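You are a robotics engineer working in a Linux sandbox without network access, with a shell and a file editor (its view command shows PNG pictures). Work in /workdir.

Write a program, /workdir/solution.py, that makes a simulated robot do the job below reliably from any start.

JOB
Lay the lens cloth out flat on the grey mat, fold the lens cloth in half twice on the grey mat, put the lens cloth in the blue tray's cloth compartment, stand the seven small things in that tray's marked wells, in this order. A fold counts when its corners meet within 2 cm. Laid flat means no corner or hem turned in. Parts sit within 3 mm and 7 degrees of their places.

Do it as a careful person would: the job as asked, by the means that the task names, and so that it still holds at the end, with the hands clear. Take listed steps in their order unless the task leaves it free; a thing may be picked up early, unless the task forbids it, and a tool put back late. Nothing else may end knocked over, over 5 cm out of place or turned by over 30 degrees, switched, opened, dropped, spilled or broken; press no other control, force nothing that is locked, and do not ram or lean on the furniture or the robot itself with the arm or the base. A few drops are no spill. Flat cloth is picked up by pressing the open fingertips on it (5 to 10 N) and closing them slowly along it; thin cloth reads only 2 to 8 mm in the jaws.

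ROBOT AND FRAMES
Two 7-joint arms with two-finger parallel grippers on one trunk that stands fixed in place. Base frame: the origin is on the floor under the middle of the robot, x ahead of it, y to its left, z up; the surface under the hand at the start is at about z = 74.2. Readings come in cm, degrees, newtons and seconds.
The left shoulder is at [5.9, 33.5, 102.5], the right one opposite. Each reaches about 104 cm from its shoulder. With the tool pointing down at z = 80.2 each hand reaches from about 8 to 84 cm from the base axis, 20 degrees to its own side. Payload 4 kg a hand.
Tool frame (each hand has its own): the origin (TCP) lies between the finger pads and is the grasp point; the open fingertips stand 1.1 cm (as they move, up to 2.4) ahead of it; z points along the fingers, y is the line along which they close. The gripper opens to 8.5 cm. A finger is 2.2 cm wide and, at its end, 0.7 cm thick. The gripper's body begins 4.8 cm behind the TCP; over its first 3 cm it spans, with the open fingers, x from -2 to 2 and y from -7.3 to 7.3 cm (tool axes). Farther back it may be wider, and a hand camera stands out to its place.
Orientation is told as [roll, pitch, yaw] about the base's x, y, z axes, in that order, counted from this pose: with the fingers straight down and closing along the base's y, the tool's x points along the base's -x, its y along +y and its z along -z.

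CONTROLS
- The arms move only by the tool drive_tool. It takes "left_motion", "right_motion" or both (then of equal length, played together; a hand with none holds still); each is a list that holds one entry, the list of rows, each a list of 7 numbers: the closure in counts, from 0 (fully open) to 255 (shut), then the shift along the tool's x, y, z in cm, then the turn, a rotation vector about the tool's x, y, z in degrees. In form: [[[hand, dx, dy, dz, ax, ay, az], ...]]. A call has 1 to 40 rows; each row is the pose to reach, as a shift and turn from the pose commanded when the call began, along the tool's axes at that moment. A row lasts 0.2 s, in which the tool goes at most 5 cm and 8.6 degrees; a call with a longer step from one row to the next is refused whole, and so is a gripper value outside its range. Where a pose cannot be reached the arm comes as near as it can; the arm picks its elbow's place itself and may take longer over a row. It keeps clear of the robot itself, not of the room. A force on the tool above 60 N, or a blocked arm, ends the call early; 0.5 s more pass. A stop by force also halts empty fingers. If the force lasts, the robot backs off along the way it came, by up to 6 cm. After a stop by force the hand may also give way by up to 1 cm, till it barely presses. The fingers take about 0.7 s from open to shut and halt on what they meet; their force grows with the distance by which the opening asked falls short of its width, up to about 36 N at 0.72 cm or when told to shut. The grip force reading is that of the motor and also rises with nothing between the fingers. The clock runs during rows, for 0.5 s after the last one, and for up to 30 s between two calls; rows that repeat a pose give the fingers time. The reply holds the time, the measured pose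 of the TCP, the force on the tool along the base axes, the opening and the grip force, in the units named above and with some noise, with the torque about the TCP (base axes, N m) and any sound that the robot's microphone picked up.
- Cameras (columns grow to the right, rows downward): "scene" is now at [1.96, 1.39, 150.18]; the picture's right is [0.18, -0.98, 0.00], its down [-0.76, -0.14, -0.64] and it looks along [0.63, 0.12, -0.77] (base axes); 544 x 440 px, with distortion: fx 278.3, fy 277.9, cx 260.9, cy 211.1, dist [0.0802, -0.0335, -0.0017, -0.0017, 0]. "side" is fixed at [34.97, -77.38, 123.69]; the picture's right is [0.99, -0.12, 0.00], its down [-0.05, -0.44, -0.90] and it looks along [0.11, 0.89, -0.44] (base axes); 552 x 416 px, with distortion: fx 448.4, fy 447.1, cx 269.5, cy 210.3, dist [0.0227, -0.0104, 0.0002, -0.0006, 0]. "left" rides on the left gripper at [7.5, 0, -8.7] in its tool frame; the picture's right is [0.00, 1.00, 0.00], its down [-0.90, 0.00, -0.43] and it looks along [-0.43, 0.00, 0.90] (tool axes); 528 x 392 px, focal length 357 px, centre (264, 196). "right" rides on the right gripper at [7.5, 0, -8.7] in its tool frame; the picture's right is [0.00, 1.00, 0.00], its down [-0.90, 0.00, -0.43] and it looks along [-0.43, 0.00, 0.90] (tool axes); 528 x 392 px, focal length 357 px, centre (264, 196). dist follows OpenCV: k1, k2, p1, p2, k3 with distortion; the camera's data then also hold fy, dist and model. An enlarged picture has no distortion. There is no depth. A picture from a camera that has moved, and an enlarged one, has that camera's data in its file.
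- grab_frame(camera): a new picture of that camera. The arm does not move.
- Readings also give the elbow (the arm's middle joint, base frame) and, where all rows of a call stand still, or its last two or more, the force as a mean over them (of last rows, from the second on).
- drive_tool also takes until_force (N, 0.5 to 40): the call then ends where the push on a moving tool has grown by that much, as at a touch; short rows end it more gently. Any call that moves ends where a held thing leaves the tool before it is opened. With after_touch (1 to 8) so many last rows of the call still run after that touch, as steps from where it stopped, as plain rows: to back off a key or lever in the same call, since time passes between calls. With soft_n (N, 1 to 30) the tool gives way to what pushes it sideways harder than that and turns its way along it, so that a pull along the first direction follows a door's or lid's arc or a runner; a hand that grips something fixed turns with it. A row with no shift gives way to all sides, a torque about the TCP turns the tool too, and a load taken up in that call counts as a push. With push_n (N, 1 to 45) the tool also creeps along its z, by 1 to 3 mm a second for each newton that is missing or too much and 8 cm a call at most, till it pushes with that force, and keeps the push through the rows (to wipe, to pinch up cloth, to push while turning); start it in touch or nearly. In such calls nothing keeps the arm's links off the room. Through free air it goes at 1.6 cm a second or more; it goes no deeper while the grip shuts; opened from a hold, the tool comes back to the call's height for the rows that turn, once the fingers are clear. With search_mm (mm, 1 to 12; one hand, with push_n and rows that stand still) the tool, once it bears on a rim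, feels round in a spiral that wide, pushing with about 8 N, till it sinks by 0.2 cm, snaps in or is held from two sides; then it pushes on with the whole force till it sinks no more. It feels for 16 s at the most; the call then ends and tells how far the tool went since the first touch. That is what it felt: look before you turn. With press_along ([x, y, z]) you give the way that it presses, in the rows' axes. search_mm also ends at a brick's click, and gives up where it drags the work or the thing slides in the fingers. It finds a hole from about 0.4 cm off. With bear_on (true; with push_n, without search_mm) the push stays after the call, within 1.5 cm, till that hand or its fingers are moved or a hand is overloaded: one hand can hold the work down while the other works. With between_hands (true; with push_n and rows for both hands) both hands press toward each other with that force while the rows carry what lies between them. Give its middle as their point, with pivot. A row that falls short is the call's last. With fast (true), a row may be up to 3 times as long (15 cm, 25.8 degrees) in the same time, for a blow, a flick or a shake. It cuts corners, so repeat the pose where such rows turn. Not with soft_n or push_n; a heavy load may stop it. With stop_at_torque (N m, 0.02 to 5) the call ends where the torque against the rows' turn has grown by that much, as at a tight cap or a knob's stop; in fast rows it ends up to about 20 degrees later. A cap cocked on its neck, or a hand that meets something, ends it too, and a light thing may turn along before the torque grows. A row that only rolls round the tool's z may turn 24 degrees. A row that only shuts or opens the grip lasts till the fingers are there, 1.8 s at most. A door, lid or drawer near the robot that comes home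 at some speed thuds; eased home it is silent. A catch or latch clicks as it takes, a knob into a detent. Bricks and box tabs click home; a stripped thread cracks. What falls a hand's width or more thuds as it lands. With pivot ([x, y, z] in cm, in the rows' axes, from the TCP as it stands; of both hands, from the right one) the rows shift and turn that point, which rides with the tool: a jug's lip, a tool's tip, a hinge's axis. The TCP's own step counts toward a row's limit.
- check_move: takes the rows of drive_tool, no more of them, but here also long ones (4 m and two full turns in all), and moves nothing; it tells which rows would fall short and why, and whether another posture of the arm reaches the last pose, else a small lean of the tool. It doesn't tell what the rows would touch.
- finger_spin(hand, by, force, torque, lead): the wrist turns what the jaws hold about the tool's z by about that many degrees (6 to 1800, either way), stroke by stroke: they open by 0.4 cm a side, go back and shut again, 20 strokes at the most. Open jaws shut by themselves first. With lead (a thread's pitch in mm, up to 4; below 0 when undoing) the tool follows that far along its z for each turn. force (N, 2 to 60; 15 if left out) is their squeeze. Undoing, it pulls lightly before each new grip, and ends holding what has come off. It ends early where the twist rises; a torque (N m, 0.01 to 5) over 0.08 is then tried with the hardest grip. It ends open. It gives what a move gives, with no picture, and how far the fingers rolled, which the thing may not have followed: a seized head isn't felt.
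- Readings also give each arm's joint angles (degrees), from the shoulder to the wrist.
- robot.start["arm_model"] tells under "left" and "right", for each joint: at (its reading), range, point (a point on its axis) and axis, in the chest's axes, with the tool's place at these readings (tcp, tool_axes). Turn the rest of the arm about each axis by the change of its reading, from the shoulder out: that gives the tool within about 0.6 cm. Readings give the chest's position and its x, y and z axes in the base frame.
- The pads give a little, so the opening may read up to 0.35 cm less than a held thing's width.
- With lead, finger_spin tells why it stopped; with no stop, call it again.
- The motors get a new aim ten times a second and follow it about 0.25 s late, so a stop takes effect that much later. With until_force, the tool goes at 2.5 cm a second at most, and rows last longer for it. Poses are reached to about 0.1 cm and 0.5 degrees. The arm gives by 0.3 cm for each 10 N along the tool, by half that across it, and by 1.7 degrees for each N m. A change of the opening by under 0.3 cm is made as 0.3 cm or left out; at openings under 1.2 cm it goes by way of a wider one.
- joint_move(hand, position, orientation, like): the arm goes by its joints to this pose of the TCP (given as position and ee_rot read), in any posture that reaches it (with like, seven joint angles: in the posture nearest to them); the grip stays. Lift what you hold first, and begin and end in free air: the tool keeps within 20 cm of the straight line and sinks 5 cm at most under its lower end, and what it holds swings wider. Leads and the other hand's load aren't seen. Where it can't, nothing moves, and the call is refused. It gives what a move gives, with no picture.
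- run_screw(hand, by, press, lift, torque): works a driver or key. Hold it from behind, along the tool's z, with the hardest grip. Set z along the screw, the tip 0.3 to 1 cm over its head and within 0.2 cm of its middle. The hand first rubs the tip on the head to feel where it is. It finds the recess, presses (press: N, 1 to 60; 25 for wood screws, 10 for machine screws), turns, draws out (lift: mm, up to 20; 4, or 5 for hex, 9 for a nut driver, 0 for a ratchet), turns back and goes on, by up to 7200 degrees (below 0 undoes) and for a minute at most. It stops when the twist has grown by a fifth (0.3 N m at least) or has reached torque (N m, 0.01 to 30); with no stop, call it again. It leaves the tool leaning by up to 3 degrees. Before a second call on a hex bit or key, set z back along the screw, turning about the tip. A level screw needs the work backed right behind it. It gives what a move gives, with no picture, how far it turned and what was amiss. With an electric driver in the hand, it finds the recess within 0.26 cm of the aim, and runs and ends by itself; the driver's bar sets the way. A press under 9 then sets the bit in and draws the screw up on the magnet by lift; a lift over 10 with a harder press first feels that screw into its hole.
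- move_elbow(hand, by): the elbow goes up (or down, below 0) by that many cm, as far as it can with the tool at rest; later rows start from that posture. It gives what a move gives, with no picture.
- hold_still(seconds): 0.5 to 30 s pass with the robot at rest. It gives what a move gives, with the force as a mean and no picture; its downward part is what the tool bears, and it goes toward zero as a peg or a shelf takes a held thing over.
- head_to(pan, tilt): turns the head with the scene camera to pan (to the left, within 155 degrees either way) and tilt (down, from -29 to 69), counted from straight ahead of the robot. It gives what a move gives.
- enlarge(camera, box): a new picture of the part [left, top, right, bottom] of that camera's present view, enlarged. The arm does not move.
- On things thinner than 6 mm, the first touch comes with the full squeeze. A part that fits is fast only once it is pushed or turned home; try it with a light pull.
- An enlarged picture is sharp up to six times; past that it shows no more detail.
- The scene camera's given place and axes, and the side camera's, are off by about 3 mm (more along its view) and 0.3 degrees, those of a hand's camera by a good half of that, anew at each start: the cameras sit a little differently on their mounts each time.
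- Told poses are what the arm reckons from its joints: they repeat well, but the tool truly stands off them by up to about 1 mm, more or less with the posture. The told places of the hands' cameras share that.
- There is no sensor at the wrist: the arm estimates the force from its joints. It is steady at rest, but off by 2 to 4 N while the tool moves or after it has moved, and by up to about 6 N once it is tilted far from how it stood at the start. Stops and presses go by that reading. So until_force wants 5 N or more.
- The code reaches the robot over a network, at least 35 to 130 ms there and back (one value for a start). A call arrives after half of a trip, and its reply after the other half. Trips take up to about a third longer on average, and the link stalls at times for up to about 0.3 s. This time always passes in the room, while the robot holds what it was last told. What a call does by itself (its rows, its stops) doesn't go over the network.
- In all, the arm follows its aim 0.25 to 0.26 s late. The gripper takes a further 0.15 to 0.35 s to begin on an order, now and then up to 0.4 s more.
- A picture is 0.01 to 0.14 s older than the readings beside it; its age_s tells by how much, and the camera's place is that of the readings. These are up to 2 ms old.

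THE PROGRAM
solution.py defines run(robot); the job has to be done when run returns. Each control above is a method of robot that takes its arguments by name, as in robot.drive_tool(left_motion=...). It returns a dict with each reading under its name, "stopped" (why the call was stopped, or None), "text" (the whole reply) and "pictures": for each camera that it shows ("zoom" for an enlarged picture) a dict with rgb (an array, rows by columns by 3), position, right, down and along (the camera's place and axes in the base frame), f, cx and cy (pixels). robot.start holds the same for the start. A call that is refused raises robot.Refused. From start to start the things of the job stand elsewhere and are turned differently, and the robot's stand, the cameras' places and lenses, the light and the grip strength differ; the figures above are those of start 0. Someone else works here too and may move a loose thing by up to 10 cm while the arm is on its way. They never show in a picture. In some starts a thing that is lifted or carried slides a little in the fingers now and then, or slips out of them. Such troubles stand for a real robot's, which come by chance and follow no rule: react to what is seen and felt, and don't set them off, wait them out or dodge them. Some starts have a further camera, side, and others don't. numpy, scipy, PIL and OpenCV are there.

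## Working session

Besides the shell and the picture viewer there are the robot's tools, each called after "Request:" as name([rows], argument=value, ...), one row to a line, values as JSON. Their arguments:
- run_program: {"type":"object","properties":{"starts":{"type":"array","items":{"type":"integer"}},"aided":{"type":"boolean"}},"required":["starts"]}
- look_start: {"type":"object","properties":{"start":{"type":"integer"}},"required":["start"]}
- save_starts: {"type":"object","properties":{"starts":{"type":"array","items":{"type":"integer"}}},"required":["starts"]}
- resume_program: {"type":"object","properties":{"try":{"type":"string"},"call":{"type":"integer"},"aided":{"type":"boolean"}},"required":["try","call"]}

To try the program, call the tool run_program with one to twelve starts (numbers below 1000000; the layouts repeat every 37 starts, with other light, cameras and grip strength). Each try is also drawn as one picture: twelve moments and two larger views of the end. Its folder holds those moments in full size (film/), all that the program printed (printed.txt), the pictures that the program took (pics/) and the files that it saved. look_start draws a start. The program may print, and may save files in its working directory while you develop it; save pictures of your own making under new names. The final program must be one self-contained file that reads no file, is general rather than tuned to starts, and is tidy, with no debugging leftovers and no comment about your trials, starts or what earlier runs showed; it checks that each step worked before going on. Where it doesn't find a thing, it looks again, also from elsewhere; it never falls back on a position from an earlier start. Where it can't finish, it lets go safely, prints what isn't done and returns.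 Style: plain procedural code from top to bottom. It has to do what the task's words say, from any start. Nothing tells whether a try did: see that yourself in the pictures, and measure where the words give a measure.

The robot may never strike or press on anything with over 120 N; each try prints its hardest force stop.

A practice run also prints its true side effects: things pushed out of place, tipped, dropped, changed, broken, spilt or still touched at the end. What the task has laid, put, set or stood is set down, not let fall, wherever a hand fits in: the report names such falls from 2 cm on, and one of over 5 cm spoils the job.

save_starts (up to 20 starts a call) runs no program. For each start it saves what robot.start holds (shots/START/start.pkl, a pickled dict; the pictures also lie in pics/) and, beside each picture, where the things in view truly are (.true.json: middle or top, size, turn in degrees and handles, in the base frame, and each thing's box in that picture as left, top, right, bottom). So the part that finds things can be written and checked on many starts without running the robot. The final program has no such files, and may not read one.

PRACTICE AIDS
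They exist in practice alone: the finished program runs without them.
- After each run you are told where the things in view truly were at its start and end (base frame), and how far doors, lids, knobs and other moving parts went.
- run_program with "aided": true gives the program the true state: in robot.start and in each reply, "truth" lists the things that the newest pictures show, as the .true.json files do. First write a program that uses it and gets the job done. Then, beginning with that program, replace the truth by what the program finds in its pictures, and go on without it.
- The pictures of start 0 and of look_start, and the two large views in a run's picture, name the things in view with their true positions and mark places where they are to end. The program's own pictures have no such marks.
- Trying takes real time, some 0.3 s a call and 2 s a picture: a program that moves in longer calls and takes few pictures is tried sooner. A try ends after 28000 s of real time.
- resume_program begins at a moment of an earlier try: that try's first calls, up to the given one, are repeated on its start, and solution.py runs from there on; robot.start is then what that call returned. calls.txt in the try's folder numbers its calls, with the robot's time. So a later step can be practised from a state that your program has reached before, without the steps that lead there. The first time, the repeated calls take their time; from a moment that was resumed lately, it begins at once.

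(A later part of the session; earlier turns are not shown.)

View /tmp/b.png

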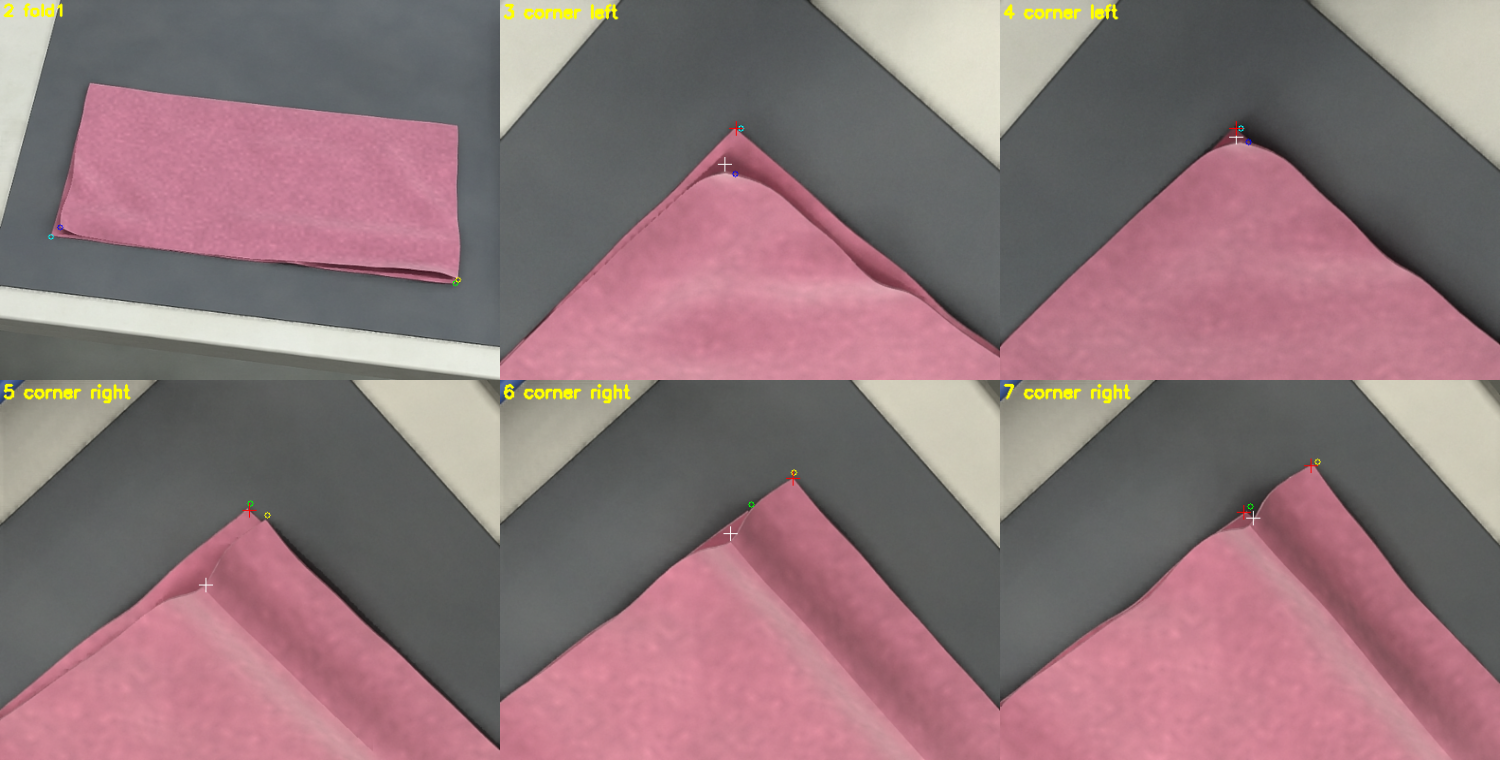

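```bash
cd /workdir/dev; ls; cat mk.sh; wc -l base.py cam.py bench.py see.py things.py cloth.py fold.py main.py; cat fold.py; cat main.py
```

```text
b1.py
b2.py
b3.py
base.py
bench.py
cam.py
chk.py
cloth.py
cloth_069.py
cloth_071.py
cloth_075.py
cv0.py
cv1.py
dbg.py
dcloth.py
dfold.py
dthings.py
e1.py
e10.py
e11.py
e12.py
e13.py
e14.py
e15.py
e16.py
e17.py
e18.py
e19.py
e2.py
e20.py
e21.py
e22.py
e23.py
e24.py
e25.py
e26.py
e27.py
e28.py
e29.py
e3.py
e30.py
e31.py
e32.py
e33.py
e34.py
e35.py
e36.py
e37.py
e38.py
e39.py
e4.py
e40.py
e41.py
e42.py
e43.py
e44.py
e45.py
e46.py
e47.py
e48.py
e49.py
e5.py
e50.py
e51.py
e52.py
e53.py
e54.py
e55.py
e56.py
e57.py
e58.py
e59.py
e6.py
e7.py
e8.py
e9.py
ecommon.py
ehead.py
fake.py
fl.py
fl2.py
fold.py
fold_041.py
fold_060.py
fold_067.py
fold_069.py
fold_071.py
fold_075.py
fold_old.py
fs.py
l.sh
lib.py
log.sh
main.py
mk.sh
ms.py
reach2.py
replay.py
rs.py
rt.py
s1.py
s2.py
s3.py
s4.py
s5.py
s6.py
see.py
sheet.py
sheet2.py
ss.py
t_act.py
t_all.py
t_apex.py
t_bias.py
t_col.py
t_f1.py
t_f2.py
t_pred.py
t_rc.py
t_see.py
t_see2.py
t_see3.py
t_skew.py
t_well.py
t_well2.py
things.py
tobs.py
truths.py
vs.py
vv.py
x0.py
x1.py
x2.py
cd /workdir; F=""; for f in "$@"; do F="$F dev/$f.py"; done; cat dev/base.py dev/cam.py dev/bench.py $F > solution.py; python3 dev/chk.py
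  243 base.py
   86 cam.py
  159 bench.py
  291 see.py
  217 things.py
  374 cloth.py
  295 fold.py
   54 main.py
 1719 total


# ---------------------------------------------------------------- the cloth: folding it

SINGLE_OPENING = 4.9
DOUBLE_OPENING = 6.6
SCOOP_OPENING = 6.8


def outline_beyond(cloth, spot, out):
    """The outline's outermost point on the line through spot along out."""
    aside = abs((cloth["outline"] - spot) @ left_of(out))
    return spot + ((cloth["outline"][aside < aside.min() + 1.1] - spot) @ out).max() * out


def edge_of(cloth, side):
    """The middle of one side of the outline (a sign along the bench's x or y), and the way out of it."""
    frame = frame_round(cloth)
    out = unit(side_middle(frame, vec(side)) - side_middle(frame, -vec(side)))
    flanks = [outline_beyond(cloth, side_middle(frame, vec(side)) - 4 * out, sign * left_of(out)) for sign in (1, -1)]
    return outline_beyond(cloth, np.mean(flanks, axis=0), out), out


def has_size(cloth, deep, wide):
    """Whether the cloth fills a rectangle of about that size along the bench's x and y."""
    if cloth is None:
        return False
    more = frame_size(cloth) - (deep, wide)
    return -1.6 < more.min() and more.max() < 2.4 and cloth["share"] * CLOTH_SIDE ** 2 > 0.88 * deep * wide


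PATH = ((19, 89.5, 0.2), (13, 85.5, 0.5), (7, 81.5, 0.8), (3, 80, 1), (0, 79.3, 1))
STRETCH = 1.0


def lay_doubled(ends, way, leans, tilt):
    """Lays the cloth that hangs doubled from both hands down along way, the fold last, and lets it go."""
    def stop(h, back, z, share):
        p = vec(ends[h] - back * way, z)
        return dict(p=p, step=2.2, lean=leans[h] - share * tilt * way, yaw=easy_yaw(h, p, attitude(h)[0]))

    move({h: [stop(h, 20, 92, 0)] for h in HANDS}, rest=3)
    move({h: [stop(h, *point) for point in PATH] for h in HANDS})
    move({h: [dict(opening=3.0)] for h in HANDS}, rest=3)
    move({h: [dict(p=pos(h) + vec(3 * way, 1), step=1.5), dict(p=pos(h) + vec(4 * way, 12))] for h in HANDS})


def fold_once(cloth):
    """Lifts the cloth by the middles of its side hems and lays it down doubled, with its hems toward the robot."""
    edges = {h: edge_of(cloth, (0, SIDE[h])) for h in HANDS}
    spots = {h: edge - 1.5 * out for h, (edge, out) in edges.items()}
    across = unit(spots["left"] - spots["right"])
    plans = {h: plan_pinch(h, spots[h], heading(across) + 90, spots[OTHER[h]]) for h in HANDS}
    if len(pinch(plans, SINGLE_OPENING)) < 2:
        return let_go(HANDS)
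    move({h: [dict(p=vec(spots[h], 92), lean=(0, 0), step=2)] for h in HANDS})
    move({h: [dict(p=pos(h) + vec(STRETCH * SIDE[h] * across, 0), step=0.4)] for h in HANDS}, until_force=5)
    if len(holding(HANDS)) < 2:
        return let_go(HANDS)
    half = norm(pos("left") - pos("right")) / 2 - 0.2
    x, y = np.clip(51 - S["mat"][0], -2.0, 12), np.clip(-S["mat"][1] / 4, -1.0, 2.5)
    lay_doubled({h: on_bench(x, y + SIDE[h] * half) for h in HANDS}, toward(S["yaw"]), {h: vec(0, 0) for h in HANDS}, 25)


def edge_marks(light, inside, slope):
    """From 0 to 1: how plainly the edge of a layer shows, running slantwise to the side of slope."""
    def rate(blur, order):
        return ndimage.gaussian_filter(light, blur, order=(order, 0))

    plainness = 0
    for raw, degrees in itertools.product((rate(1.2, 2), rate(1.2, 1) - rate(4, 1)), range(20, 71, 10)):
        end = np.round(12 * toward(slope * degrees)).astype(int)
        line = cv2.line(np.zeros((25, 25)), (12 - end).tolist(), (12 + end).tolist(), 1)
        along = cv2.filter2D(raw, -1, line)
        plainness = np.maximum(plainness, along / (np.median(abs(along[inside])) + 1e-9))
    return np.clip(plainness / 6 - 0.9, 0, 1)


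def read_corner(pic, corner, inward):
    """The top layer's corner, where the two innermost edges meet, and the tips of the outline; None if unseen."""
    depth, across = np.meshgrid(np.arange(-4, 7, 0.04), np.arange(-6, 6, 0.04), indexing="ij")
    grid = corner + depth[..., None] * vec(inward, 0) + across[..., None] * vec(left_of(inward), 0)
    pink = sample(pic, pinkness(pic), grid, np.nan)
    cloth, unseen = ndimage.binary_fill_holes(largest(pink > 0.5)), np.isnan(pink)
    if cloth.sum() < 5000:
        return None
    light = np.log(sample(pic, pic["tone"].sum(-1), grid) + 0.02)
    light = light[tuple(ndimage.distance_transform_edt(unseen, return_distances=False, return_indices=True))]
    border, totals = cloth & ~ndimage.binary_erosion(cloth | unseen, iterations=3, border_value=1), []
    for slope in (-1, 1):
        marks = np.maximum(edge_marks(light, ndimage.binary_erosion(cloth, iterations=5), slope) * cloth, border)
        deeper = ndimage.maximum_filter1d(np.roll(marks, -7, 0) * (depth < 6.5), 100, axis=0, origin=-50, mode="constant")
        total = (marks - 0.8 * deeper - (~cloth & ~unseen))[:, ::2][:, ::-slope]
        for k in range(1, total.shape[1]):
            total[:, k] += 0.96 * ndimage.maximum_filter1d(np.roll(total[:, k - 1], -1), 4, origin=-2, mode="constant")
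        totals.append(total[:, ::-slope])
    score = np.minimum(*totals) + 0.3 * sum(totals)
    top = grid[:, ::2][np.unravel_index(score.argmax(), score.shape)][:2] - 0.15 * inward
    rim, tips = ndimage.binary_dilation(unseen, iterations=4), []
    for coarseness in (3, 9):
        bends = cv2.approxPolyDP(contour_of(cloth), coarseness, True)[:, 0]
        for a, b, c in zip(np.roll(bends, 1, 0), bends, np.roll(bends, -1, 0)):
            if wrap(heading(b - a) - heading(c - b)) > 50 and unit(unit(b - a) + unit(b - c))[1] < -0.6 and not rim[b[1], b[0]]:
                tips += [grid[b[1], b[0], :2]] * all(norm(grid[b[1], b[0], :2] - tip) > 0.5 for tip in tips)
    for k in signal.find_peaks(-np.where(cloth, depth, 9).min(0), prominence=0.15)[0]:
        row = cloth[:, k].argmax()
        tips += [grid[row, k, :2]] * (not rim[row, k] and all(norm(grid[row, k, :2] - tip) > 0.8 for tip in tips))
    return top, tips or [grid[cloth][depth[cloth].argmin(), :2]]


def look_down(hand, eye, way):
    """A picture from the hand's camera as it stands over eye and looks down and along way."""
    yaw = easy_yaw(hand, eye, wrist_yaw(hand, eye + 7.5 * way, heading(way)))
    p = vec(eye + 7.5 * toward(yaw), 88)
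    rise(hand, 88)
    go(hand, dict(p=p, yaw=easy_yaw(hand, p, yaw), lean=(0, 0), opening=FULL_OPENING), rest=2)
    return photo(hand)


def see_corner(hand, corner, inward):
    """Looks into a corner of the folded cloth from outside."""
    pic = look_down(hand, corner[:2] - 12 * inward, inward)
    return read_corner(zoom(hand, pic, level_grid(corner[:2] + 2.5 * inward, 4.5, corner[2], 9)), corner, inward)


def outermost(cloth, way):
    return cloth["outline"][np.argmax(cloth["outline"] @ way)]


def square_up(cloth):
    """Strokes the upper half's corners onto the lower one's; tells whether both pairs meet."""
    todo, gaps, stroked = list(HANDS), {}, {h: [9.0] for h in HANDS}
    while todo:
        hand = todo.pop(0)
        inward = toward(S["yaw"] - 45 * SIDE[hand])
        seen = see_corner(hand, vec(outermost(cloth, -inward), MAT_TOP + 0.25), inward)
        if not seen:
            return False
        top, lower = seen[0], max(seen[1], key=lambda tip: norm(tip - seen[0]))
        gaps[hand] = norm(lower - top)
        if 0.5 + 0.25 * len(stroked[hand]) < gaps[hand] < stroked[hand][-1] - 0.2:
            stroke(hand, top + 3 * inward, min(gaps[hand], 2.5) * unit(lower - top), MAT_TOP + 0.02)
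            stroked[hand].append(gaps[hand] if len(stroked[hand]) < 3 else 0)
            todo = [hand, OTHER[hand]]
    return max(gaps.values()) < 1.5


def edge_plan(hand, spot, inward, pitch):
    """The pose that sets the outer corners of both fingertips on spot, leaning inward by as much of pitch as is in reach."""
    def plan(degrees):
        a = math.radians(degrees)
        p = vec(spot + (1.05 * math.cos(a) - tip_ahead(DOUBLE_OPENING) * math.sin(a)) * inward, press_height(DOUBLE_OPENING, degrees))
        return dict(p=p, xy=p[:2], yaw=wrist_yaw(hand, p, heading(inward)), lean=degrees * inward, pitch=degrees)

    return min(map(plan, range(-4, 31)), key=lambda q: abs(q["pitch"] - pitch) + 9 * abs(overreach(hand, q["p"], q["lean"])))


def stand_over(hand, plan, height):
    go(hand, dict(p=plan["p"] + height * UP, yaw=plan["yaw"], lean=plan["lean"], step=2), rest=1)


def darkest_line(dark):
    """Per column, the row of the smooth line that gathers most of dark; and how far it stands out from other lines."""
    ahead, behind = dark.copy(), dark.copy()
    for k in range(1, dark.shape[1]):
        ahead[:, k] += ndimage.maximum_filter1d(ahead[:, k - 1], 7)
        behind[:, -1 - k] += ndimage.maximum_filter1d(behind[:, -k], 7)
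    through = ahead + behind - dark
    return through.argmax(0), (through.max() / dark.shape[1]) / (1.5 * np.median(abs(dark)))


def see_hems(hand, hem, inward):
    """Looks into the doubled cloth's open side; gives, for both fingertips, the outline's place and the upper hem's depth."""
    along, depth = np.arange(-6, 6, 0.05) + 0.025, np.arange(-2.5, 2.5, 0.03)
    line = np.c_[hem + along[:, None] * left_of(inward), np.full(len(along), MAT_TOP + 0.15)]
    pic = zoom(hand, photo(hand), [line[[0, -1]] + vec(d * inward, 0) for d in (-2, 4)])
    outline = depth[np.argmax(sample(pic, pinkness(pic), line + depth[:, None, None] * vec(inward, 0)) > 0.5, axis=0)]
    line += ndimage.gaussian_filter1d(outline, 5, mode="nearest")[:, None] * vec(inward, 0)
    light = np.log(sample(pic, pic["tone"].sum(-1), line + (depth[:, None, None] + 2.65) * vec(inward, 0)) + 0.02)
    dark = ndimage.gaussian_filter1d(light.reshape(len(depth), -1, 10).mean(-1), 1.3, axis=0, order=2, mode="nearest")
    rows, strength = darkest_line(dark[4:110])
    tips = np.searchsorted(along, vec(-1, 1) * (DOUBLE_OPENING / 2 + 0.3))
    return line[tips, :2], (depth[rows[tips // 10] + 4] + 2.65) * (strength > 2.2)


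def bare_lower_hem(hand, hem, inward):
    """Rakes the upper hem's middle back till the lower one shows by a strip; gives the pose to pinch both, or None."""
    for _ in range(6):
        stand_over(hand, edge_plan(hand, hem + 1.5 * inward, inward, 22), 5)
        ends, margins = see_hems(hand, hem, inward)
        hem, inward = ends.mean(0), left_of(unit(ends[0] - ends[1]))
        pitch = max(edge_plan(hand, hem, inward, 22)["pitch"], 10)
        bare = 0.32 / math.tan(math.radians(pitch))
        if margins.min() > bare + 0.15 and margins.mean() < bare + 1.0:
            upper = ends + margins[:, None] * inward
            return edge_plan(hand, upper.mean(0) - bare * inward, left_of(unit(upper[0] - upper[1])), pitch)
        shift = bare + 0.65 - margins.min() if margins.min() <= bare + 0.15 else bare + 0.3 - margins.mean()
        rake = edge_plan(hand, hem + (margins.max() + 1.0) * inward, inward, 0)
        stand_over(hand, rake, 1.2)
        slide(hand, rake["p"] - 0.1 * UP, shift * inward, 0.5)
    return None


def press_and_shut(plans):
    move({h: [dict(p=plan["p"] + 1.5 * UP, yaw=plan["yaw"], lean=plan["lean"], step=2), dict(p=plan["p"] + 0.15 * UP, step=1)]
          for h, plan in plans.items()}, rest=1)
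    play({h: [(pos(h), axes(h), g) for g in (DOUBLE_OPENING,) * 4 + (0,)] for h in plans}, push_n=8)
    move({h: [dict(p=pos(h) + 0.3 * UP, step=1)] for h in plans})


def strain(plans):
    """How awkward it is for the hands to lift the doubled cloth by these pinches and to lay it down."""
    cost = 0.0
    for (hand, plan), (y, z) in itertools.product(plans.items(), ((0, 0), (15, 15), (-5, 0))):
        p = plan["p"] + vec(y * toward(S["yaw"] + 90), z)
        cost += abs(overreach(hand, p, plan["lean"])) + max(abs(swing(hand, p, plan["yaw"])) - WRIST_SWING, 0) / 3
    return cost - sum(plan["pitch"] for plan in plans.values()) + 3 * max(19 - arms_apart(plans), 0)


def fold_again(cloth):
    """Lifts the doubled cloth by the middles of its hems and of its fold and lays it down in four, toward the tray."""
    (hem, _), (crease, inward) = edge_of(cloth, (-1, 0)), edge_of(cloth, (1, 0))
    crease = crease - 0.6 * inward
    options = {h: {h: edge_plan(h, hem, inward, 22), OTHER[h]: edge_plan(OTHER[h], crease, -inward, 18)} for h in HANDS}
    near = min(HANDS[::-1], key=lambda h: round(strain(options[h])))
    far, plans = OTHER[near], options[near]
    hover({near: plans[near]}, DOUBLE_OPENING)
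    plans[near] = bare_lower_hem(near, hem, inward)
    if plans[near] is None:
        return
    plans[far]["p"][2] += 0.1
    hover({far: plans[far]}, DOUBLE_OPENING)
    press_and_shut(plans)
    spots, leans = {h: pos(h)[:2] for h in HANDS}, {h: plans[h]["lean"] for h in HANDS}
    move({h: [dict(p=vec(spots[h], 81), lean=leans[h], step=1.2)] for h in HANDS}, rest=1)
    if len(holding(HANDS)) < 2:
        return let_go(HANDS)
    turn, middle = wrap(S["yaw"] - heading(spots[far] - spots[near])), (spots[far] + spots[near]) / 2
    spin, way = turned(turn)[:2, :2], toward(S["yaw"] - 90)
    spots, leans = {h: middle + spin @ (spots[h] - middle) for h in HANDS}, {h: spin @ leans[h] for h in HANDS}
    move({h: [dict(p=vec(spots[h], 92), yaw=attitude(h)[0] + turn, lean=leans[h], step=2)] for h in HANDS})
    lay_doubled({h: spots[h] + (6 - (middle - S["mat"]) @ way) * way for h in HANDS}, way, leans, 15)


def align_corners(cloth, floor, tolerance):
    """Strokes the four corners together where the folds say that they belong; tells whether they meet."""
    ahead, left = toward(S["yaw"]), toward(S["yaw"] + 90)
    hand, inward = "right", unit(ahead - left)
    pic = look_down(hand, cloth["middle"] + 13 * inward, -inward)
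    cloth = cloth_in(pic, level_grid(cloth["middle"], 14, floor + 0.3, CELL))
    if cloth is None or not 0.17 < cloth["share"] < 0.32:
        return False
    corner, goal = outermost(cloth, -inward), None
    crease, fold = outline_beyond(cloth, corner - 2.5 * left, ahead), outline_beyond(cloth, corner + 3 * ahead, -left)
    for strokes in range(4):
        seen = see_corner(hand, vec(corner, floor + 0.35), inward)
        if not seen:
            return False
        top, tips = seen
        if goal is None:
            goal = np.mean(tips, axis=0)
            goal = goal + max((crease - goal) @ ahead - 14.9, 0) * ahead - max((goal - fold) @ left - 14.8, 0) * left
        spread = max(norm(a - b) for a, b in itertools.combinations([top, goal, *tips], 2))
        report("goal", goal, spread)
        if spread < 1.1 or not 0.7 < norm(goal - top) < 5 or strokes == 3:
            break
        stroke(hand, top + 2.5 * inward, min(norm(goal - top) + 0.2, 3) * unit(goal - top), floor + 0.16)
    return spread < tolerance


def scoop(hand, edge, inward):
    """Pins the folded cloth with one finger while the other sweeps its last fold up against it: all layers are held."""
    opening = SCOOP_OPENING
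    xy = edge + (opening / 2 - 0.7) * inward
    yaw = min((wrist_yaw(hand, xy, heading(inward) + quarter) for quarter in (90, -90)), key=lambda y: abs(swing(hand, xy, y)))
    hover({hand: dict(xy=xy, yaw=yaw, lean=4 * inward)}, opening)
    go(hand, dict(p=vec(xy, MAT_TOP + 0.4 + tip_ahead(opening)), step=1))
    gaps = vec([opening] * 3, np.linspace(opening, 1.5, 11), [1.5] * 3)
    play({hand: [(pos(hand) + vec((opening - g) / 2 * inward, 0), axes(hand), g * (k < 14)) for k, g in enumerate(gaps)]},
         push_n=8)


def carry_to_tray(cloth):
    """Takes the folded cloth by its last fold, trails it over the tray's wall and lays it in the compartment."""
    hand, (edge, out), way = "right", edge_of(cloth, (0, -1)), toward(S["tray"][2] - 90)
    scoop(hand, edge - 2.2 * left_of(out), -out)
    yaw = attitude(hand)[0] + wrap(heading(way) - heading(out))
    go(hand, dict(p=vec(pos(hand)[:2] + 2 * out, 80), lean=-10 * out, step=1.5), rest=1)
    if not holding([hand]):
        return let_go([hand])
    goal = in_tray(*COMPARTMENT) - 1.4 * left_of(way)
    path = ((-15, 83, 10), (-7, 83, 10), (-1, 81, 10), (3.8, 78.8, 15))
    go(hand, *[dict(p=vec(goal + s * way, z), yaw=yaw, lean=-lean * way, step=1.5) for s, z, lean in path], turn=5)
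    go(hand, dict(opening=4), rest=3)
    go(hand, dict(p=pos(hand) - 4 * axes(hand)[:, 2], step=1.5), dict(p=pos(hand) + 10 * UP))


# ---------------------------------------------------------------- the job

def is_in_compartment(cloth):
    return (abs(from_tray(cloth["outline"]) - COMPARTMENT) < 11).all()


def fold_and_stow(cloth, tolerance):
    """Folds the flat cloth twice and puts it in the tray; tells whether it lies there with its corners together."""
    fold_once(cloth)
    cloth = see_cloth()
    cloth = see_cloth() if has_size(cloth, 15, 30) and square_up(cloth) else None
    if not has_size(cloth, 15, 30):
        return False
    fold_again(cloth)
    for _ in range(3):
        cloth = see_cloth()
        if not cloth or max(frame_size(cloth)) > 19 or abs(from_bench(cloth["outline"])).max() > MAT_HALF + 1:
            return False
        if not align_corners(cloth, MAT_TOP, tolerance) or not find_tray():
            return False
        carry_to_tray(cloth)
        cloth = see_cloth()
        if cloth and is_in_compartment(cloth):
            return align_corners(cloth, TRAY_FLOOR, tolerance + 0.2)
    return False


def do_job():
    """Gives what could not be done, or None."""
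    if not find_bench():
        return "anything, as the grey mat was not found"
    if len(S["hands"]) < 2:
        return "anything, as only one hand reaches the mat"
    if not find_tray():
        return "anything, as the blue tray was not found"
    survey([kind for kind, thing in THINGS.items() for _ in thing["wells"]])
    for tolerance in (1.5, 1.5, 1.6, 1.6, 1.7, 1.8, 1.8):
        cloth = lay_flat()
        if cloth is None:
            return "laying the lens cloth flat, and all that follows"
        if fold_and_stow(cloth, tolerance):
            missing = stow_things()
            return missing and "standing these in their wells: " + ", ".join(missing)
    return "folding the lens cloth into the tray, and all that follows"


def run(robot):
    begin(robot)
    undone = do_job()
    if "hands" in S:
        park()
    print("Not done: " + undone if undone else "Done.")
```

```bash
cd /workdir/dev; cat cloth.py
```

```text
# ---------------------------------------------------------------- the cloth: seeing it

def cloth_in(pic, grid):
    """The cloth from above: a mask, its points, its outline and its share of the open size; None if unseen."""
    mask = ndimage.binary_fill_holes(largest(sample(pic, pinkness(pic), grid) > 0.5))
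    if mask.sum() * CELL ** 2 < 30:
        return None
    edge, points = contour_of(mask)[:, 0], grid[mask][:, :2]
    inner = ndimage.binary_erosion(mask, iterations=2).astype(np.float32)
    light = np.log(sample(pic, pic["tone"].sum(-1), grid) + 0.02)
    light = cv2.GaussianBlur(light * inner, (0, 0), 1.5) / (cv2.GaussianBlur(inner, (0, 0), 1.5) + 1e-6)
    relief = 100 * np.maximum(np.hypot(*np.gradient(light)) / CELL * inner - 0.05, 0)
    return dict(pic=pic, mask=mask, grid=grid, points=points, outline=grid[edge[:, 1], edge[:, 0], :2],
                relief=relief[mask], middle=points.mean(0), share=len(points) * CELL ** 2 / CLOTH_SIDE ** 2)


def contour_of(mask):
    return max(cv2.findContours(mask.astype(np.uint8), cv2.RETR_EXTERNAL, cv2.CHAIN_APPROX_NONE)[0], key=len)


def see_cloth():
    """Clears the view and looks for the cloth from the head."""
    park()
    grid = level_grid(on_bench(5, 0), 65, MAT_TOP, 0.5)
    for aim in ((0, 8), (0, 40), (0, -30), (30, 0)):
        turn_head(on_bench(*aim))
        mask = largest(sample(S["scene"], pinkness(S["scene"]), grid) > 0.5)
        if mask.sum() > 200:
            low, high = grid[mask].min(0) - 3, grid[mask].max(0) + 3
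            pic = zoom("scene", S["scene"], [vec(x, y, MAT_TOP) for x in (low[0], high[0]) for y in (low[1], high[1])])
            return cloth_in(pic, level_grid((low + high) / 2, max(high - low) / 2 + 1, MAT_TOP + 0.2, CELL))
    return None


def cloth_tips(cloth):
    """Tips of the outline: their place, the direction into the cloth, their angle and how creased they look."""
    outline, points, tips = cloth["outline"], cloth["points"], []
    near = [points[np.linalg.norm(points - p, axis=1) < 4.5] for p in outline]
    angles = np.array([len(n) for n in near]) * CELL ** 2 / (math.pi * 4.5 ** 2) * 360
    for k in np.argsort(angles):
        if angles[k] < 140 and all(norm(outline[k] - t["p"]) > 6 for t in tips):
            creased = cloth["relief"][np.linalg.norm(points - outline[k], axis=1) < 8].mean()
            tips.append(dict(p=outline[k], inward=unit(near[k].mean(0) - outline[k]), angle=angles[k], creased=creased))
    return tips


def frame_round(cloth):
    """The corners of the least rectangle round the cloth, keyed by their signs along the bench's x and y."""
    corners = cv2.boxPoints(cv2.minAreaRect(cloth["outline"].astype(np.float32))).astype(float)
    local = from_bench(corners)
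    local -= local.mean(0)
    first = np.argmax(local.sum(1))
    order = np.argsort([(heading(q) - heading(local[first]) + 1) % 360 for q in local])
    return dict(zip(((1, 1), (-1, 1), (-1, -1), (1, -1)), corners[order]))


def corner_gaps(cloth):
    """How far the outline stays from each corner of its frame; a corner that is sharp is granted a little."""
    frame, gaps = frame_round(cloth), {}
    for (x, y), corner in frame.items():
        apart = np.linalg.norm(cloth["outline"] - corner, axis=1)
        near = cloth["outline"][apart < apart.min() + 6] @ np.c_[unit(corner - frame[-x, y]), unit(corner - frame[x, -y])]
        gaps[x, y] = max(apart.min() - 0.35 * (near.max(0).sum() - near.sum(1).max() < 1.35), 0)
    return gaps


def frame_size(cloth):
    c = frame_round(cloth)
    return vec(norm(c[1, 1] - c[-1, 1]), norm(c[1, 1] - c[1, -1]))


def side_middle(frame, side):
    return np.mean([c for k, c in frame.items() if np.dot(k, side) > 0], axis=0)


def side_flaws(cloth, side):
    """How creased the cloth looks along one side, and how much is missing at that side's corners."""
    frame = frame_round(cloth)
    middle = side_middle(frame, side)
    strip = (middle - cloth["points"]) @ unit(middle - cloth["middle"]) < 6
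    return cloth["relief"][strip].mean() + sum(gap for k, gap in corner_gaps(cloth).items() if np.dot(k, side) > 0)


def is_flat(cloth):
    return cloth["share"] > 0.945 and min(frame_size(cloth)) > 29.1 and max(corner_gaps(cloth).values()) < 1.3


# ---------------------------------------------------------------- the cloth: handling it

def press_height(opening, lean):
    """The TCP's height when the fingertips rest on the cloth."""
    a = math.radians(norm(lean))
    return MAT_TOP + 0.13 + tip_ahead(opening) * math.cos(a) + 1.0 * math.sin(a)


def corner_pose(spot, lean, opening):
    """The TCP's place when the lower corners of the leaning fingertips touch the cloth at spot."""
    a = math.radians(norm(lean))
    return vec(spot + (1.05 * math.cos(a) - tip_ahead(opening) * math.sin(a)) * unit(lean), press_height(opening, lean))


def plan_pinch(hand, xy, closing, partner=None, turn=0.0, aside=0.0):
    """A pose to pinch at xy, closing near the given heading, with the wrist tilted aside from the partner hand."""
    p, plans = vec(xy, 76.5), []
    for off in (0, 15, -15, 30, -30, 45, -45, 60, -60, 75, -75, 90):
        for flip in (0, 180):
            yaw = wrist_yaw(hand, p, closing + off - 90 + flip)
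            wanted = aside and aside * toward(yaw) @ unit(partner - xy)
            leans = [a * toward(yaw) for a in sorted(range(-40, 41, 2), key=lambda a: abs(a - wanted))]
            lean = next((a for a in leans if not overreach(hand, p + 2 * UP, a)), None)
            if lean is None or abs(swing(hand, p, yaw)) > WRIST_SWING:
                continue
            cost = abs(off) + 1.5 * norm(lean - wanted * toward(yaw)) + aside + max(abs(swing(hand, p, yaw + turn)) - 135, 0)
            cost += 200 * max(1 - gripper_gap(p, tool_axes(yaw, lean), PINCH_OPENING, obstacles()), 0)
            cost += 100 * max(-21.3 - from_bench(xy)[0], 0)
            if partner is not None and toward(yaw) @ unit(partner - xy) < -0.3:
                cost += 30 + 10 * max(27 - norm(partner - xy), 0)
            plans.append(dict(xy=xy, yaw=yaw, lean=lean, cost=cost))
    return min(plans, key=lambda plan: plan["cost"], default=dict(cost=1e4))


def hover(plans, opening):
    """Brings the hands from above to just over their planned places."""
    move({h: [dict(p=vec(pos(h)[:2], max(pos(h)[2], 92))),
              dict(p=vec(plan["xy"], 92), yaw=plan["yaw"], lean=plan["lean"], opening=opening)]
          for h, plan in plans.items()})
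    move({h: [dict(p=vec(plan["xy"], 78.5), lean=plan["lean"])] for h, plan in plans.items()}, rest=1)


def pinch(plans, opening=PINCH_OPENING):
    """Presses the open fingertips on the cloth, shuts them and lifts a little; tells which hands hold it."""
    hover(plans, opening)
    move({h: [dict(p=vec(plan["xy"], press_height(opening, plan["lean"]) + 0.1), step=1)] for h, plan in plans.items()})
    play({h: [(pos(h), axes(h), g) for g in (opening,) * 4 + (0,)] for h in plans}, push_n=8)
    move({h: [dict(p=pos(h) + 3 * UP, step=1.5)] for h in plans}, rest=2)
    return holding(plans)


def holding(hands):
    return [h for h in hands if width(h) > 0.06]


def let_go(hands):
    """Lowers the hands to the mat, opens them and lifts them clear."""
    move({h: [dict(p=vec(pos(h)[:2], 77.5), step=2)] for h in hands})
    move({h: [dict(opening=4)] for h in hands}, rest=3)
    move({h: [dict(p=pos(h) + 10 * UP, step=3)] for h in hands})


def easy_yaw(hand, p, yaw):
    """The nearest yaw that the wrist can keep at p."""
    turned = swing(hand, p, yaw)
    return yaw - turned + np.clip(turned, -WRIST_SWING, WRIST_SWING)


def lay(ends, way, path):
    """Lays the hanging cloth down along way; path holds (distance short of each hand's end, height) pairs."""
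    def stop(h, back, z):
        p = vec(ends[h] - back * way, z)
        return dict(p=p, step=2.5, lean=(0, 0), yaw=easy_yaw(h, p, attitude(h)[0]))

    move({h: [stop(h, *path[0])] for h in ends}, rest=3)
    move({h: [stop(h, *point) for point in path[1:]] for h in ends})
    let_go(ends)


def lay_with_one(hand):
    """Lifts the cloth right off the bench with one hand and draws it out slantwise over the mat."""
    here = from_bench(pos(hand))
    stops = [vec(on_bench(here[0] + 2, here[1] - 4 * np.sign(here[1])), 88), vec(on_bench(0.7 * here[0], 0), 106)]
    go(hand, *[dict(p=p, step=3, lean=(0, 0), yaw=easy_yaw(hand, p, attitude(hand)[0])) for p in stops])
    way = toward(S["yaw"] + 50)
    lay({hand: S["mat"] + 17 * way}, way, ((42, 118), (40, 110), (31, 99), (19, 88), (8, 80), (0, 77.5)))
    return -way


def lay_with_two(plans, turn, way, end):
    """Lifts the cloth by two pinches, swings them square to the bench, stretches it and lays it down."""
    middle, line = (pos("left") + pos("right"))[:2] / 2, (pos("left") - pos("right"))[:2]
    span, across = norm(line) - 1, toward(S["yaw"] + 90)
    routes = {h: [] for h in HANDS}
    for t in np.linspace(0, 1, 6):
        for h in HANDS:
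            xy = middle + t * (S["mat"] - middle) + SIDE[h] * span / 2 * toward(heading(line) + t * turn)
            p = vec(xy, 97 + 11 * min(2 * t, 1))
            routes[h].append(dict(p=p, step=3, lean=(0, 0), yaw=easy_yaw(h, p, plans[h]["yaw"] + t * turn)))
    move(routes, rest=2)
    if len(holding(HANDS)) == 2:
        move({h: [dict(p=vec(S["mat"] + SIDE[h] * min(span + 12, 35) / 2 * across, 108), step=0.5)] for h in HANDS},
             until_force=5)
        span = norm(pos("left") - pos("right")) - 0.6
    ends = {h: on_bench(way * end, SIDE[h] * min(span, 32) / 2) for h in HANDS}
    lay(ends, way * toward(S["yaw"]), ((38, 105), (36, 100), (27, 92), (16, 84), (7, 79), (0, 77.5)))
    return -way * toward(S["yaw"])


def plan_press(hand, xy, partner, shift):
    """A pose to press shut fingertips on the cloth at xy and to draw them along by shift."""
    places = [vec(xy, 76.7), vec(xy + shift, 76.7)]

    def cost(yaw):
        gap = min(gripper_gap(p, tool_axes(yaw, lean_to_reach(hand, p)), 0, obstacles()) for p in places)
        turned = max(abs(swing(hand, p, yaw)) for p in places)
        return abs(wrap(yaw - heading(partner - xy))) + 200 * max(1 - gap, 0) + 9 * max(turned - 150, 0)

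    yaw = min((wrist_yaw(hand, places[0], heading(partner - xy) + off) for off in range(-90, 91, 30)), key=cost)
    lean = max((lean_to_reach(hand, p + 2 * UP) for p in places), key=norm)
    return dict(xy=xy - 2.4 * np.radians(lean), yaw=yaw, lean=lean, shift=shift, cost=cost(yaw) + 2 * norm(lean))


def drag(spots, shifts):
    """Presses both hands' shut fingertips on the cloth and draws it along the mat."""
    options = [{h: plan_press(h, spots[k], spots[1 - k], shifts[k]) for k, h in enumerate(pair)}
               for pair in (HANDS, HANDS[::-1])]
    plans = min(options, key=lambda plans: sum(p["cost"] for p in plans.values()) + 30 * max(21 - arms_apart(plans), 0))
    hover(plans, 0)
    for h in HANDS:
        go(h, dict(p=pos(h) - 4 * UP, step=0.5), until_force=5)
    move({h: [dict(p=pos(h) - 0.1 * UP), dict(p=pos(h) + vec(plan["shift"], -0.1), step=1)] for h, plan in plans.items()})
    move({h: [dict(p=pos(h) + 10 * UP)] for h in HANDS})


def slide(hand, p, shift, speed):
    """Sets the hand down at p from just above it, draws it along by shift and lifts it a little."""
    end = p + vec(shift, 0)
    go(hand, dict(p=p + 0.6 * UP, step=1), dict(p=p, step=0.3), dict(p=p), dict(p=end, step=speed), dict(p=end),
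       dict(p=end + 2 * UP, step=1))


def stroke(hand, xy, shift, z):
    """Draws the shut fingertips from xy by shift, at the height z."""
    plan = plan_press(hand, xy, xy + toward(bearing(hand, xy) - 90 * SIDE[hand]), shift)
    p = vec(plan["xy"], z + np.abs(tool_axes(plan["yaw"], plan["lean"])[2]) @ (1.0, 0.65, tip_ahead(0)))
    rise(hand, 88)
    go(hand, dict(p=vec(p[:2], 88), yaw=plan["yaw"], lean=plan["lean"], opening=0), dict(p=p + 2 * UP, step=3), rest=1)
    slide(hand, p, shift, 0.6)
    rise(hand, 88)


def drag_side(cloth, side, least):
    """Draws one side (a sign along the bench's x or y) outward to its place on the mat, and by least at any rate."""
    frame = frame_round(cloth)
    keys = [k for k in frame if np.dot(k, side) > 0]
    spots = [spot_inside(cloth, frame[k], 1.2) for k in keys]
    out = np.mean([from_bench(frame[k]) @ side for k in keys])
    reach = min(max(CLOTH_SIDE / 2, out + least), MAT_HALF + (2 if side[0] else 0.5))
    goals = [on_bench(*(reach * vec(side) + (CLOTH_SIDE / 2 + 0.2) * (vec(k) - side))) for k in keys]
    shifts = [goal - frame[k] for k, goal in zip(keys, goals)]
    line = unit(spots[0] - spots[1])
    sideways = (shifts[0] + shifts[1]) / 2 @ line
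    drag(spots, [s - (sideways - np.clip(sideways, -0.3 * least, 0.3 * least)) * line for s in shifts])


def spot_inside(cloth, corner, margin):
    """The point nearest to corner that lies that far inside the outline, and not at the table's edge."""
    inner = cloth["grid"][ndimage.distance_transform_edt(cloth["mask"]) * CELL > margin][:, :2]
    return inner[np.argmin(np.linalg.norm(inner - corner, axis=1) + 99 * (from_bench(inner)[:, 0] < -20.5))]


# ---------------------------------------------------------------- the cloth: laying it out flat

def times_held(held, xy):
    """In how many rounds on end the part of the cloth at xy was pinched; held lists places and counts."""
    return max([times for place, times in held if norm(place - xy) < 9], default=0)


def plan_two(cloth, trailing, attempt, held):
    """The best two tips to take, one of them on the side that trailed: the ends of a hem if one shows."""
    pairs, options = list(itertools.permutations(cloth_tips(cloth), 2)), []
    last = (cloth["outline"] @ trailing).max()
    widest = max(pairs, key=lambda pair: norm(pair[0]["p"] - pair[1]["p"]), default=())
    diagonal = [t["p"] for t in widest if norm(widest[0]["p"] - widest[1]["p"]) > 34]
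    for a, b in pairs:
        line = a["p"] - b["p"]
        length, turn = norm(line), wrap(S["yaw"] + 90 - heading(line))
        behind = sorted(last - t["p"] @ trailing for t in (a, b))
        if length < 20 or abs(turn) > 105 or behind[0] > (5 if cloth["share"] < 0.6 else 40):
            continue
        body = left_of(unit(line)) * np.sign((cloth["middle"] - a["p"]) @ left_of(line))
        hem = ((cloth["outline"] - a["p"]) @ body).min() > (-5 if diagonal else -3.3) and length < 33.5
        grips = {}
        for h, tip in (("left", a), ("right", b)):
            xy = tip["p"] + (3.1, 3.7, 2.7)[attempt % 3] * tip["inward"]
            closing = heading(body) + (0, 0, 90)[attempt % 3] + (0 if hem else 45)
            apex = all(norm(tip["p"] - p) > 9 for p in diagonal) if diagonal else last - tip["p"] @ trailing < 5
            if hem and apex and (0.36 if diagonal else 0.42) < cloth["share"] < 0.58 and tip["angle"] > 68 and length > 23.5:
                xy, closing = xy + 5 * tip["inward"], heading(tip["inward"]) + 90
            elif hem and cloth["share"] > 0.6 and (length < 27.5 or tip["creased"] > 4):
                xy = xy + 2 * body
            grips[h] = (xy, closing)
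        for aside in (0, 20):
            plans = {h: plan_pinch(h, *grips[h], grips[OTHER[h]][0], turn, aside) for h in HANDS}
            cost = sum(plan["cost"] for plan in plans.values()) / 8
            if cost < 30 and arms_apart(plans) > 16.5 and norm(grips["left"][0] - grips["right"][0]) > 14:
                cost += sum(t["angle"] / 25 + min(t["creased"], 12) / 2 for t in (a, b)) + abs(turn) / 20
                cost += sum(6 * max(times_held(held, t["p"]) - 1, 0) for t in (a, b))
                cost += behind[0] / 2 + behind[1] / 4 + (1.5 * abs(length - 30) - 25 if hem else abs(length - 33))
                way = -1 if hem and toward(heading(body) + turn) @ toward(S["yaw"]) > 0 else 1
                end = 17 if hem else np.clip(60 - norm(S["mat"]), 4, 12)
                options.append(dict(plans=plans, turn=turn, way=way, end=end, cost=cost))
                break
    return min(options, key=lambda option: option["cost"], default=None)


def plan_one(cloth, pull, attempt):
    """A hand and a pinch near the end of the cloth that lies farthest along pull."""
    options = []
    for tip in cloth_tips(cloth):
        for inset in (3.2, 4.5, 6.5):
            xy = tip["p"] + (inset + attempt % 3 * 0.6) * tip["inward"]
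            for h in S["hands"]:
                plan = plan_pinch(h, xy, heading(tip["inward"]) + (45, -45, 90)[attempt % 3])
                cost = plan["cost"] / 8 + inset - (tip["p"] - cloth["middle"]) @ pull + tip["angle"] / 20
                options.append((cost + norm(xy - SHOULDER[h][:2]) / 10, h, plan))
    return min(options, key=lambda option: option[0])[1:]


def is_in_place(cloth):
    frame = frame_round(cloth)
    turn = wrap(heading(frame[1, 1] - frame[-1, 1]) - S["yaw"])
    return abs(turn) < 6 and abs(from_bench(np.array(list(frame.values())))).max() < MAT_HALF - 0.8


def best_drag(cloth, tried, ahead):
    """The side to draw outward, and how far: away from what is tucked in, or to bring a flat cloth into place."""
    short, off, options = CLOTH_SIDE - 0.3 - frame_size(cloth), from_bench(cloth["middle"]), []
    for side in ((1, 0), (-1, 0), (0, 1), (0, -1)):
        missing, flaws = max(np.abs(side) @ short, 0), side_flaws(cloth, -vec(side))
        if is_flat(cloth):
            options.append((-off @ side, side, 1.0))
        elif side not in tried and (missing > 0.5 or max(corner_gaps(cloth).values()) > 1.3 and flaws > 2.5):
            if missing < 2 or flaws > 2.5 or side[0] * ahead > 0 or side[1]:
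                options.append((2 * missing + min(flaws, 6) / 2 + 2 * side[0] * ahead, side, 2 * missing + 3))
    return max(options)[1:] if options else None


def smooth_out(cloth, trailing):
    """Draws a nearly open cloth along the mat, which rolls out what is tucked under it; stops when that gains nothing."""
    tried, idle, ahead = [], 0, trailing @ toward(S["yaw"])
    for _ in range(9):
        before, pull = cloth["share"], best_drag(cloth, tried, ahead)
        if not pull or (is_in_place(cloth) if is_flat(cloth) else idle >= 2):
            break
        drag_side(cloth, vec(pull[0]), pull[1])
        cloth, ahead = see_cloth(), ahead * (not pull[0][0])
        if cloth is None or cloth["share"] < 0.68:
            break
        tried, idle = ([pull[0]], 0) if cloth["share"] > before + 0.015 else (tried + [pull[0]], idle + 1)
    return cloth


def lay_flat():
    """Works the cloth open until it lies flat and square on the mat; gives its last view, or None."""
    best, attempt, missed, held, trailing = 0.0, 0, False, [], toward(S["yaw"] + 155)
    for turn in range(24):
        cloth = see_cloth()
        if cloth and cloth["share"] > 0.68 and max(frame_size(cloth)) < 33 and not missed:
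            cloth = smooth_out(cloth, trailing)
        if cloth is None or is_flat(cloth) and is_in_place(cloth):
            return cloth
        attempt, best = (0, cloth["share"]) if cloth["share"] > best + 0.02 else (attempt + 1, best)
        aside = from_bench(cloth["middle"])[1]
        two = abs(aside) < 15 and (turn or cloth["share"] > 0.33) and plan_two(cloth, trailing, attempt, held)
        pull = unit(S["mat"] - cloth["middle"]) if aside > 15 else toward(S["yaw"] + 135) if aside < -15 else trailing
        plans = two["plans"] if two else dict([plan_one(cloth, pull, attempt)])
        missed = len(pinch(plans)) < len(plans)
        if missed:
            let_go(plans)
        else:
            trailing = lay_with_two(plans, two["turn"], two["way"], two["end"]) if two else lay_with_one(*plans)
        held = [(pos(h)[:2], times_held(held, plan["xy"]) + 1) for h, plan in plans.items()]
    return None
```

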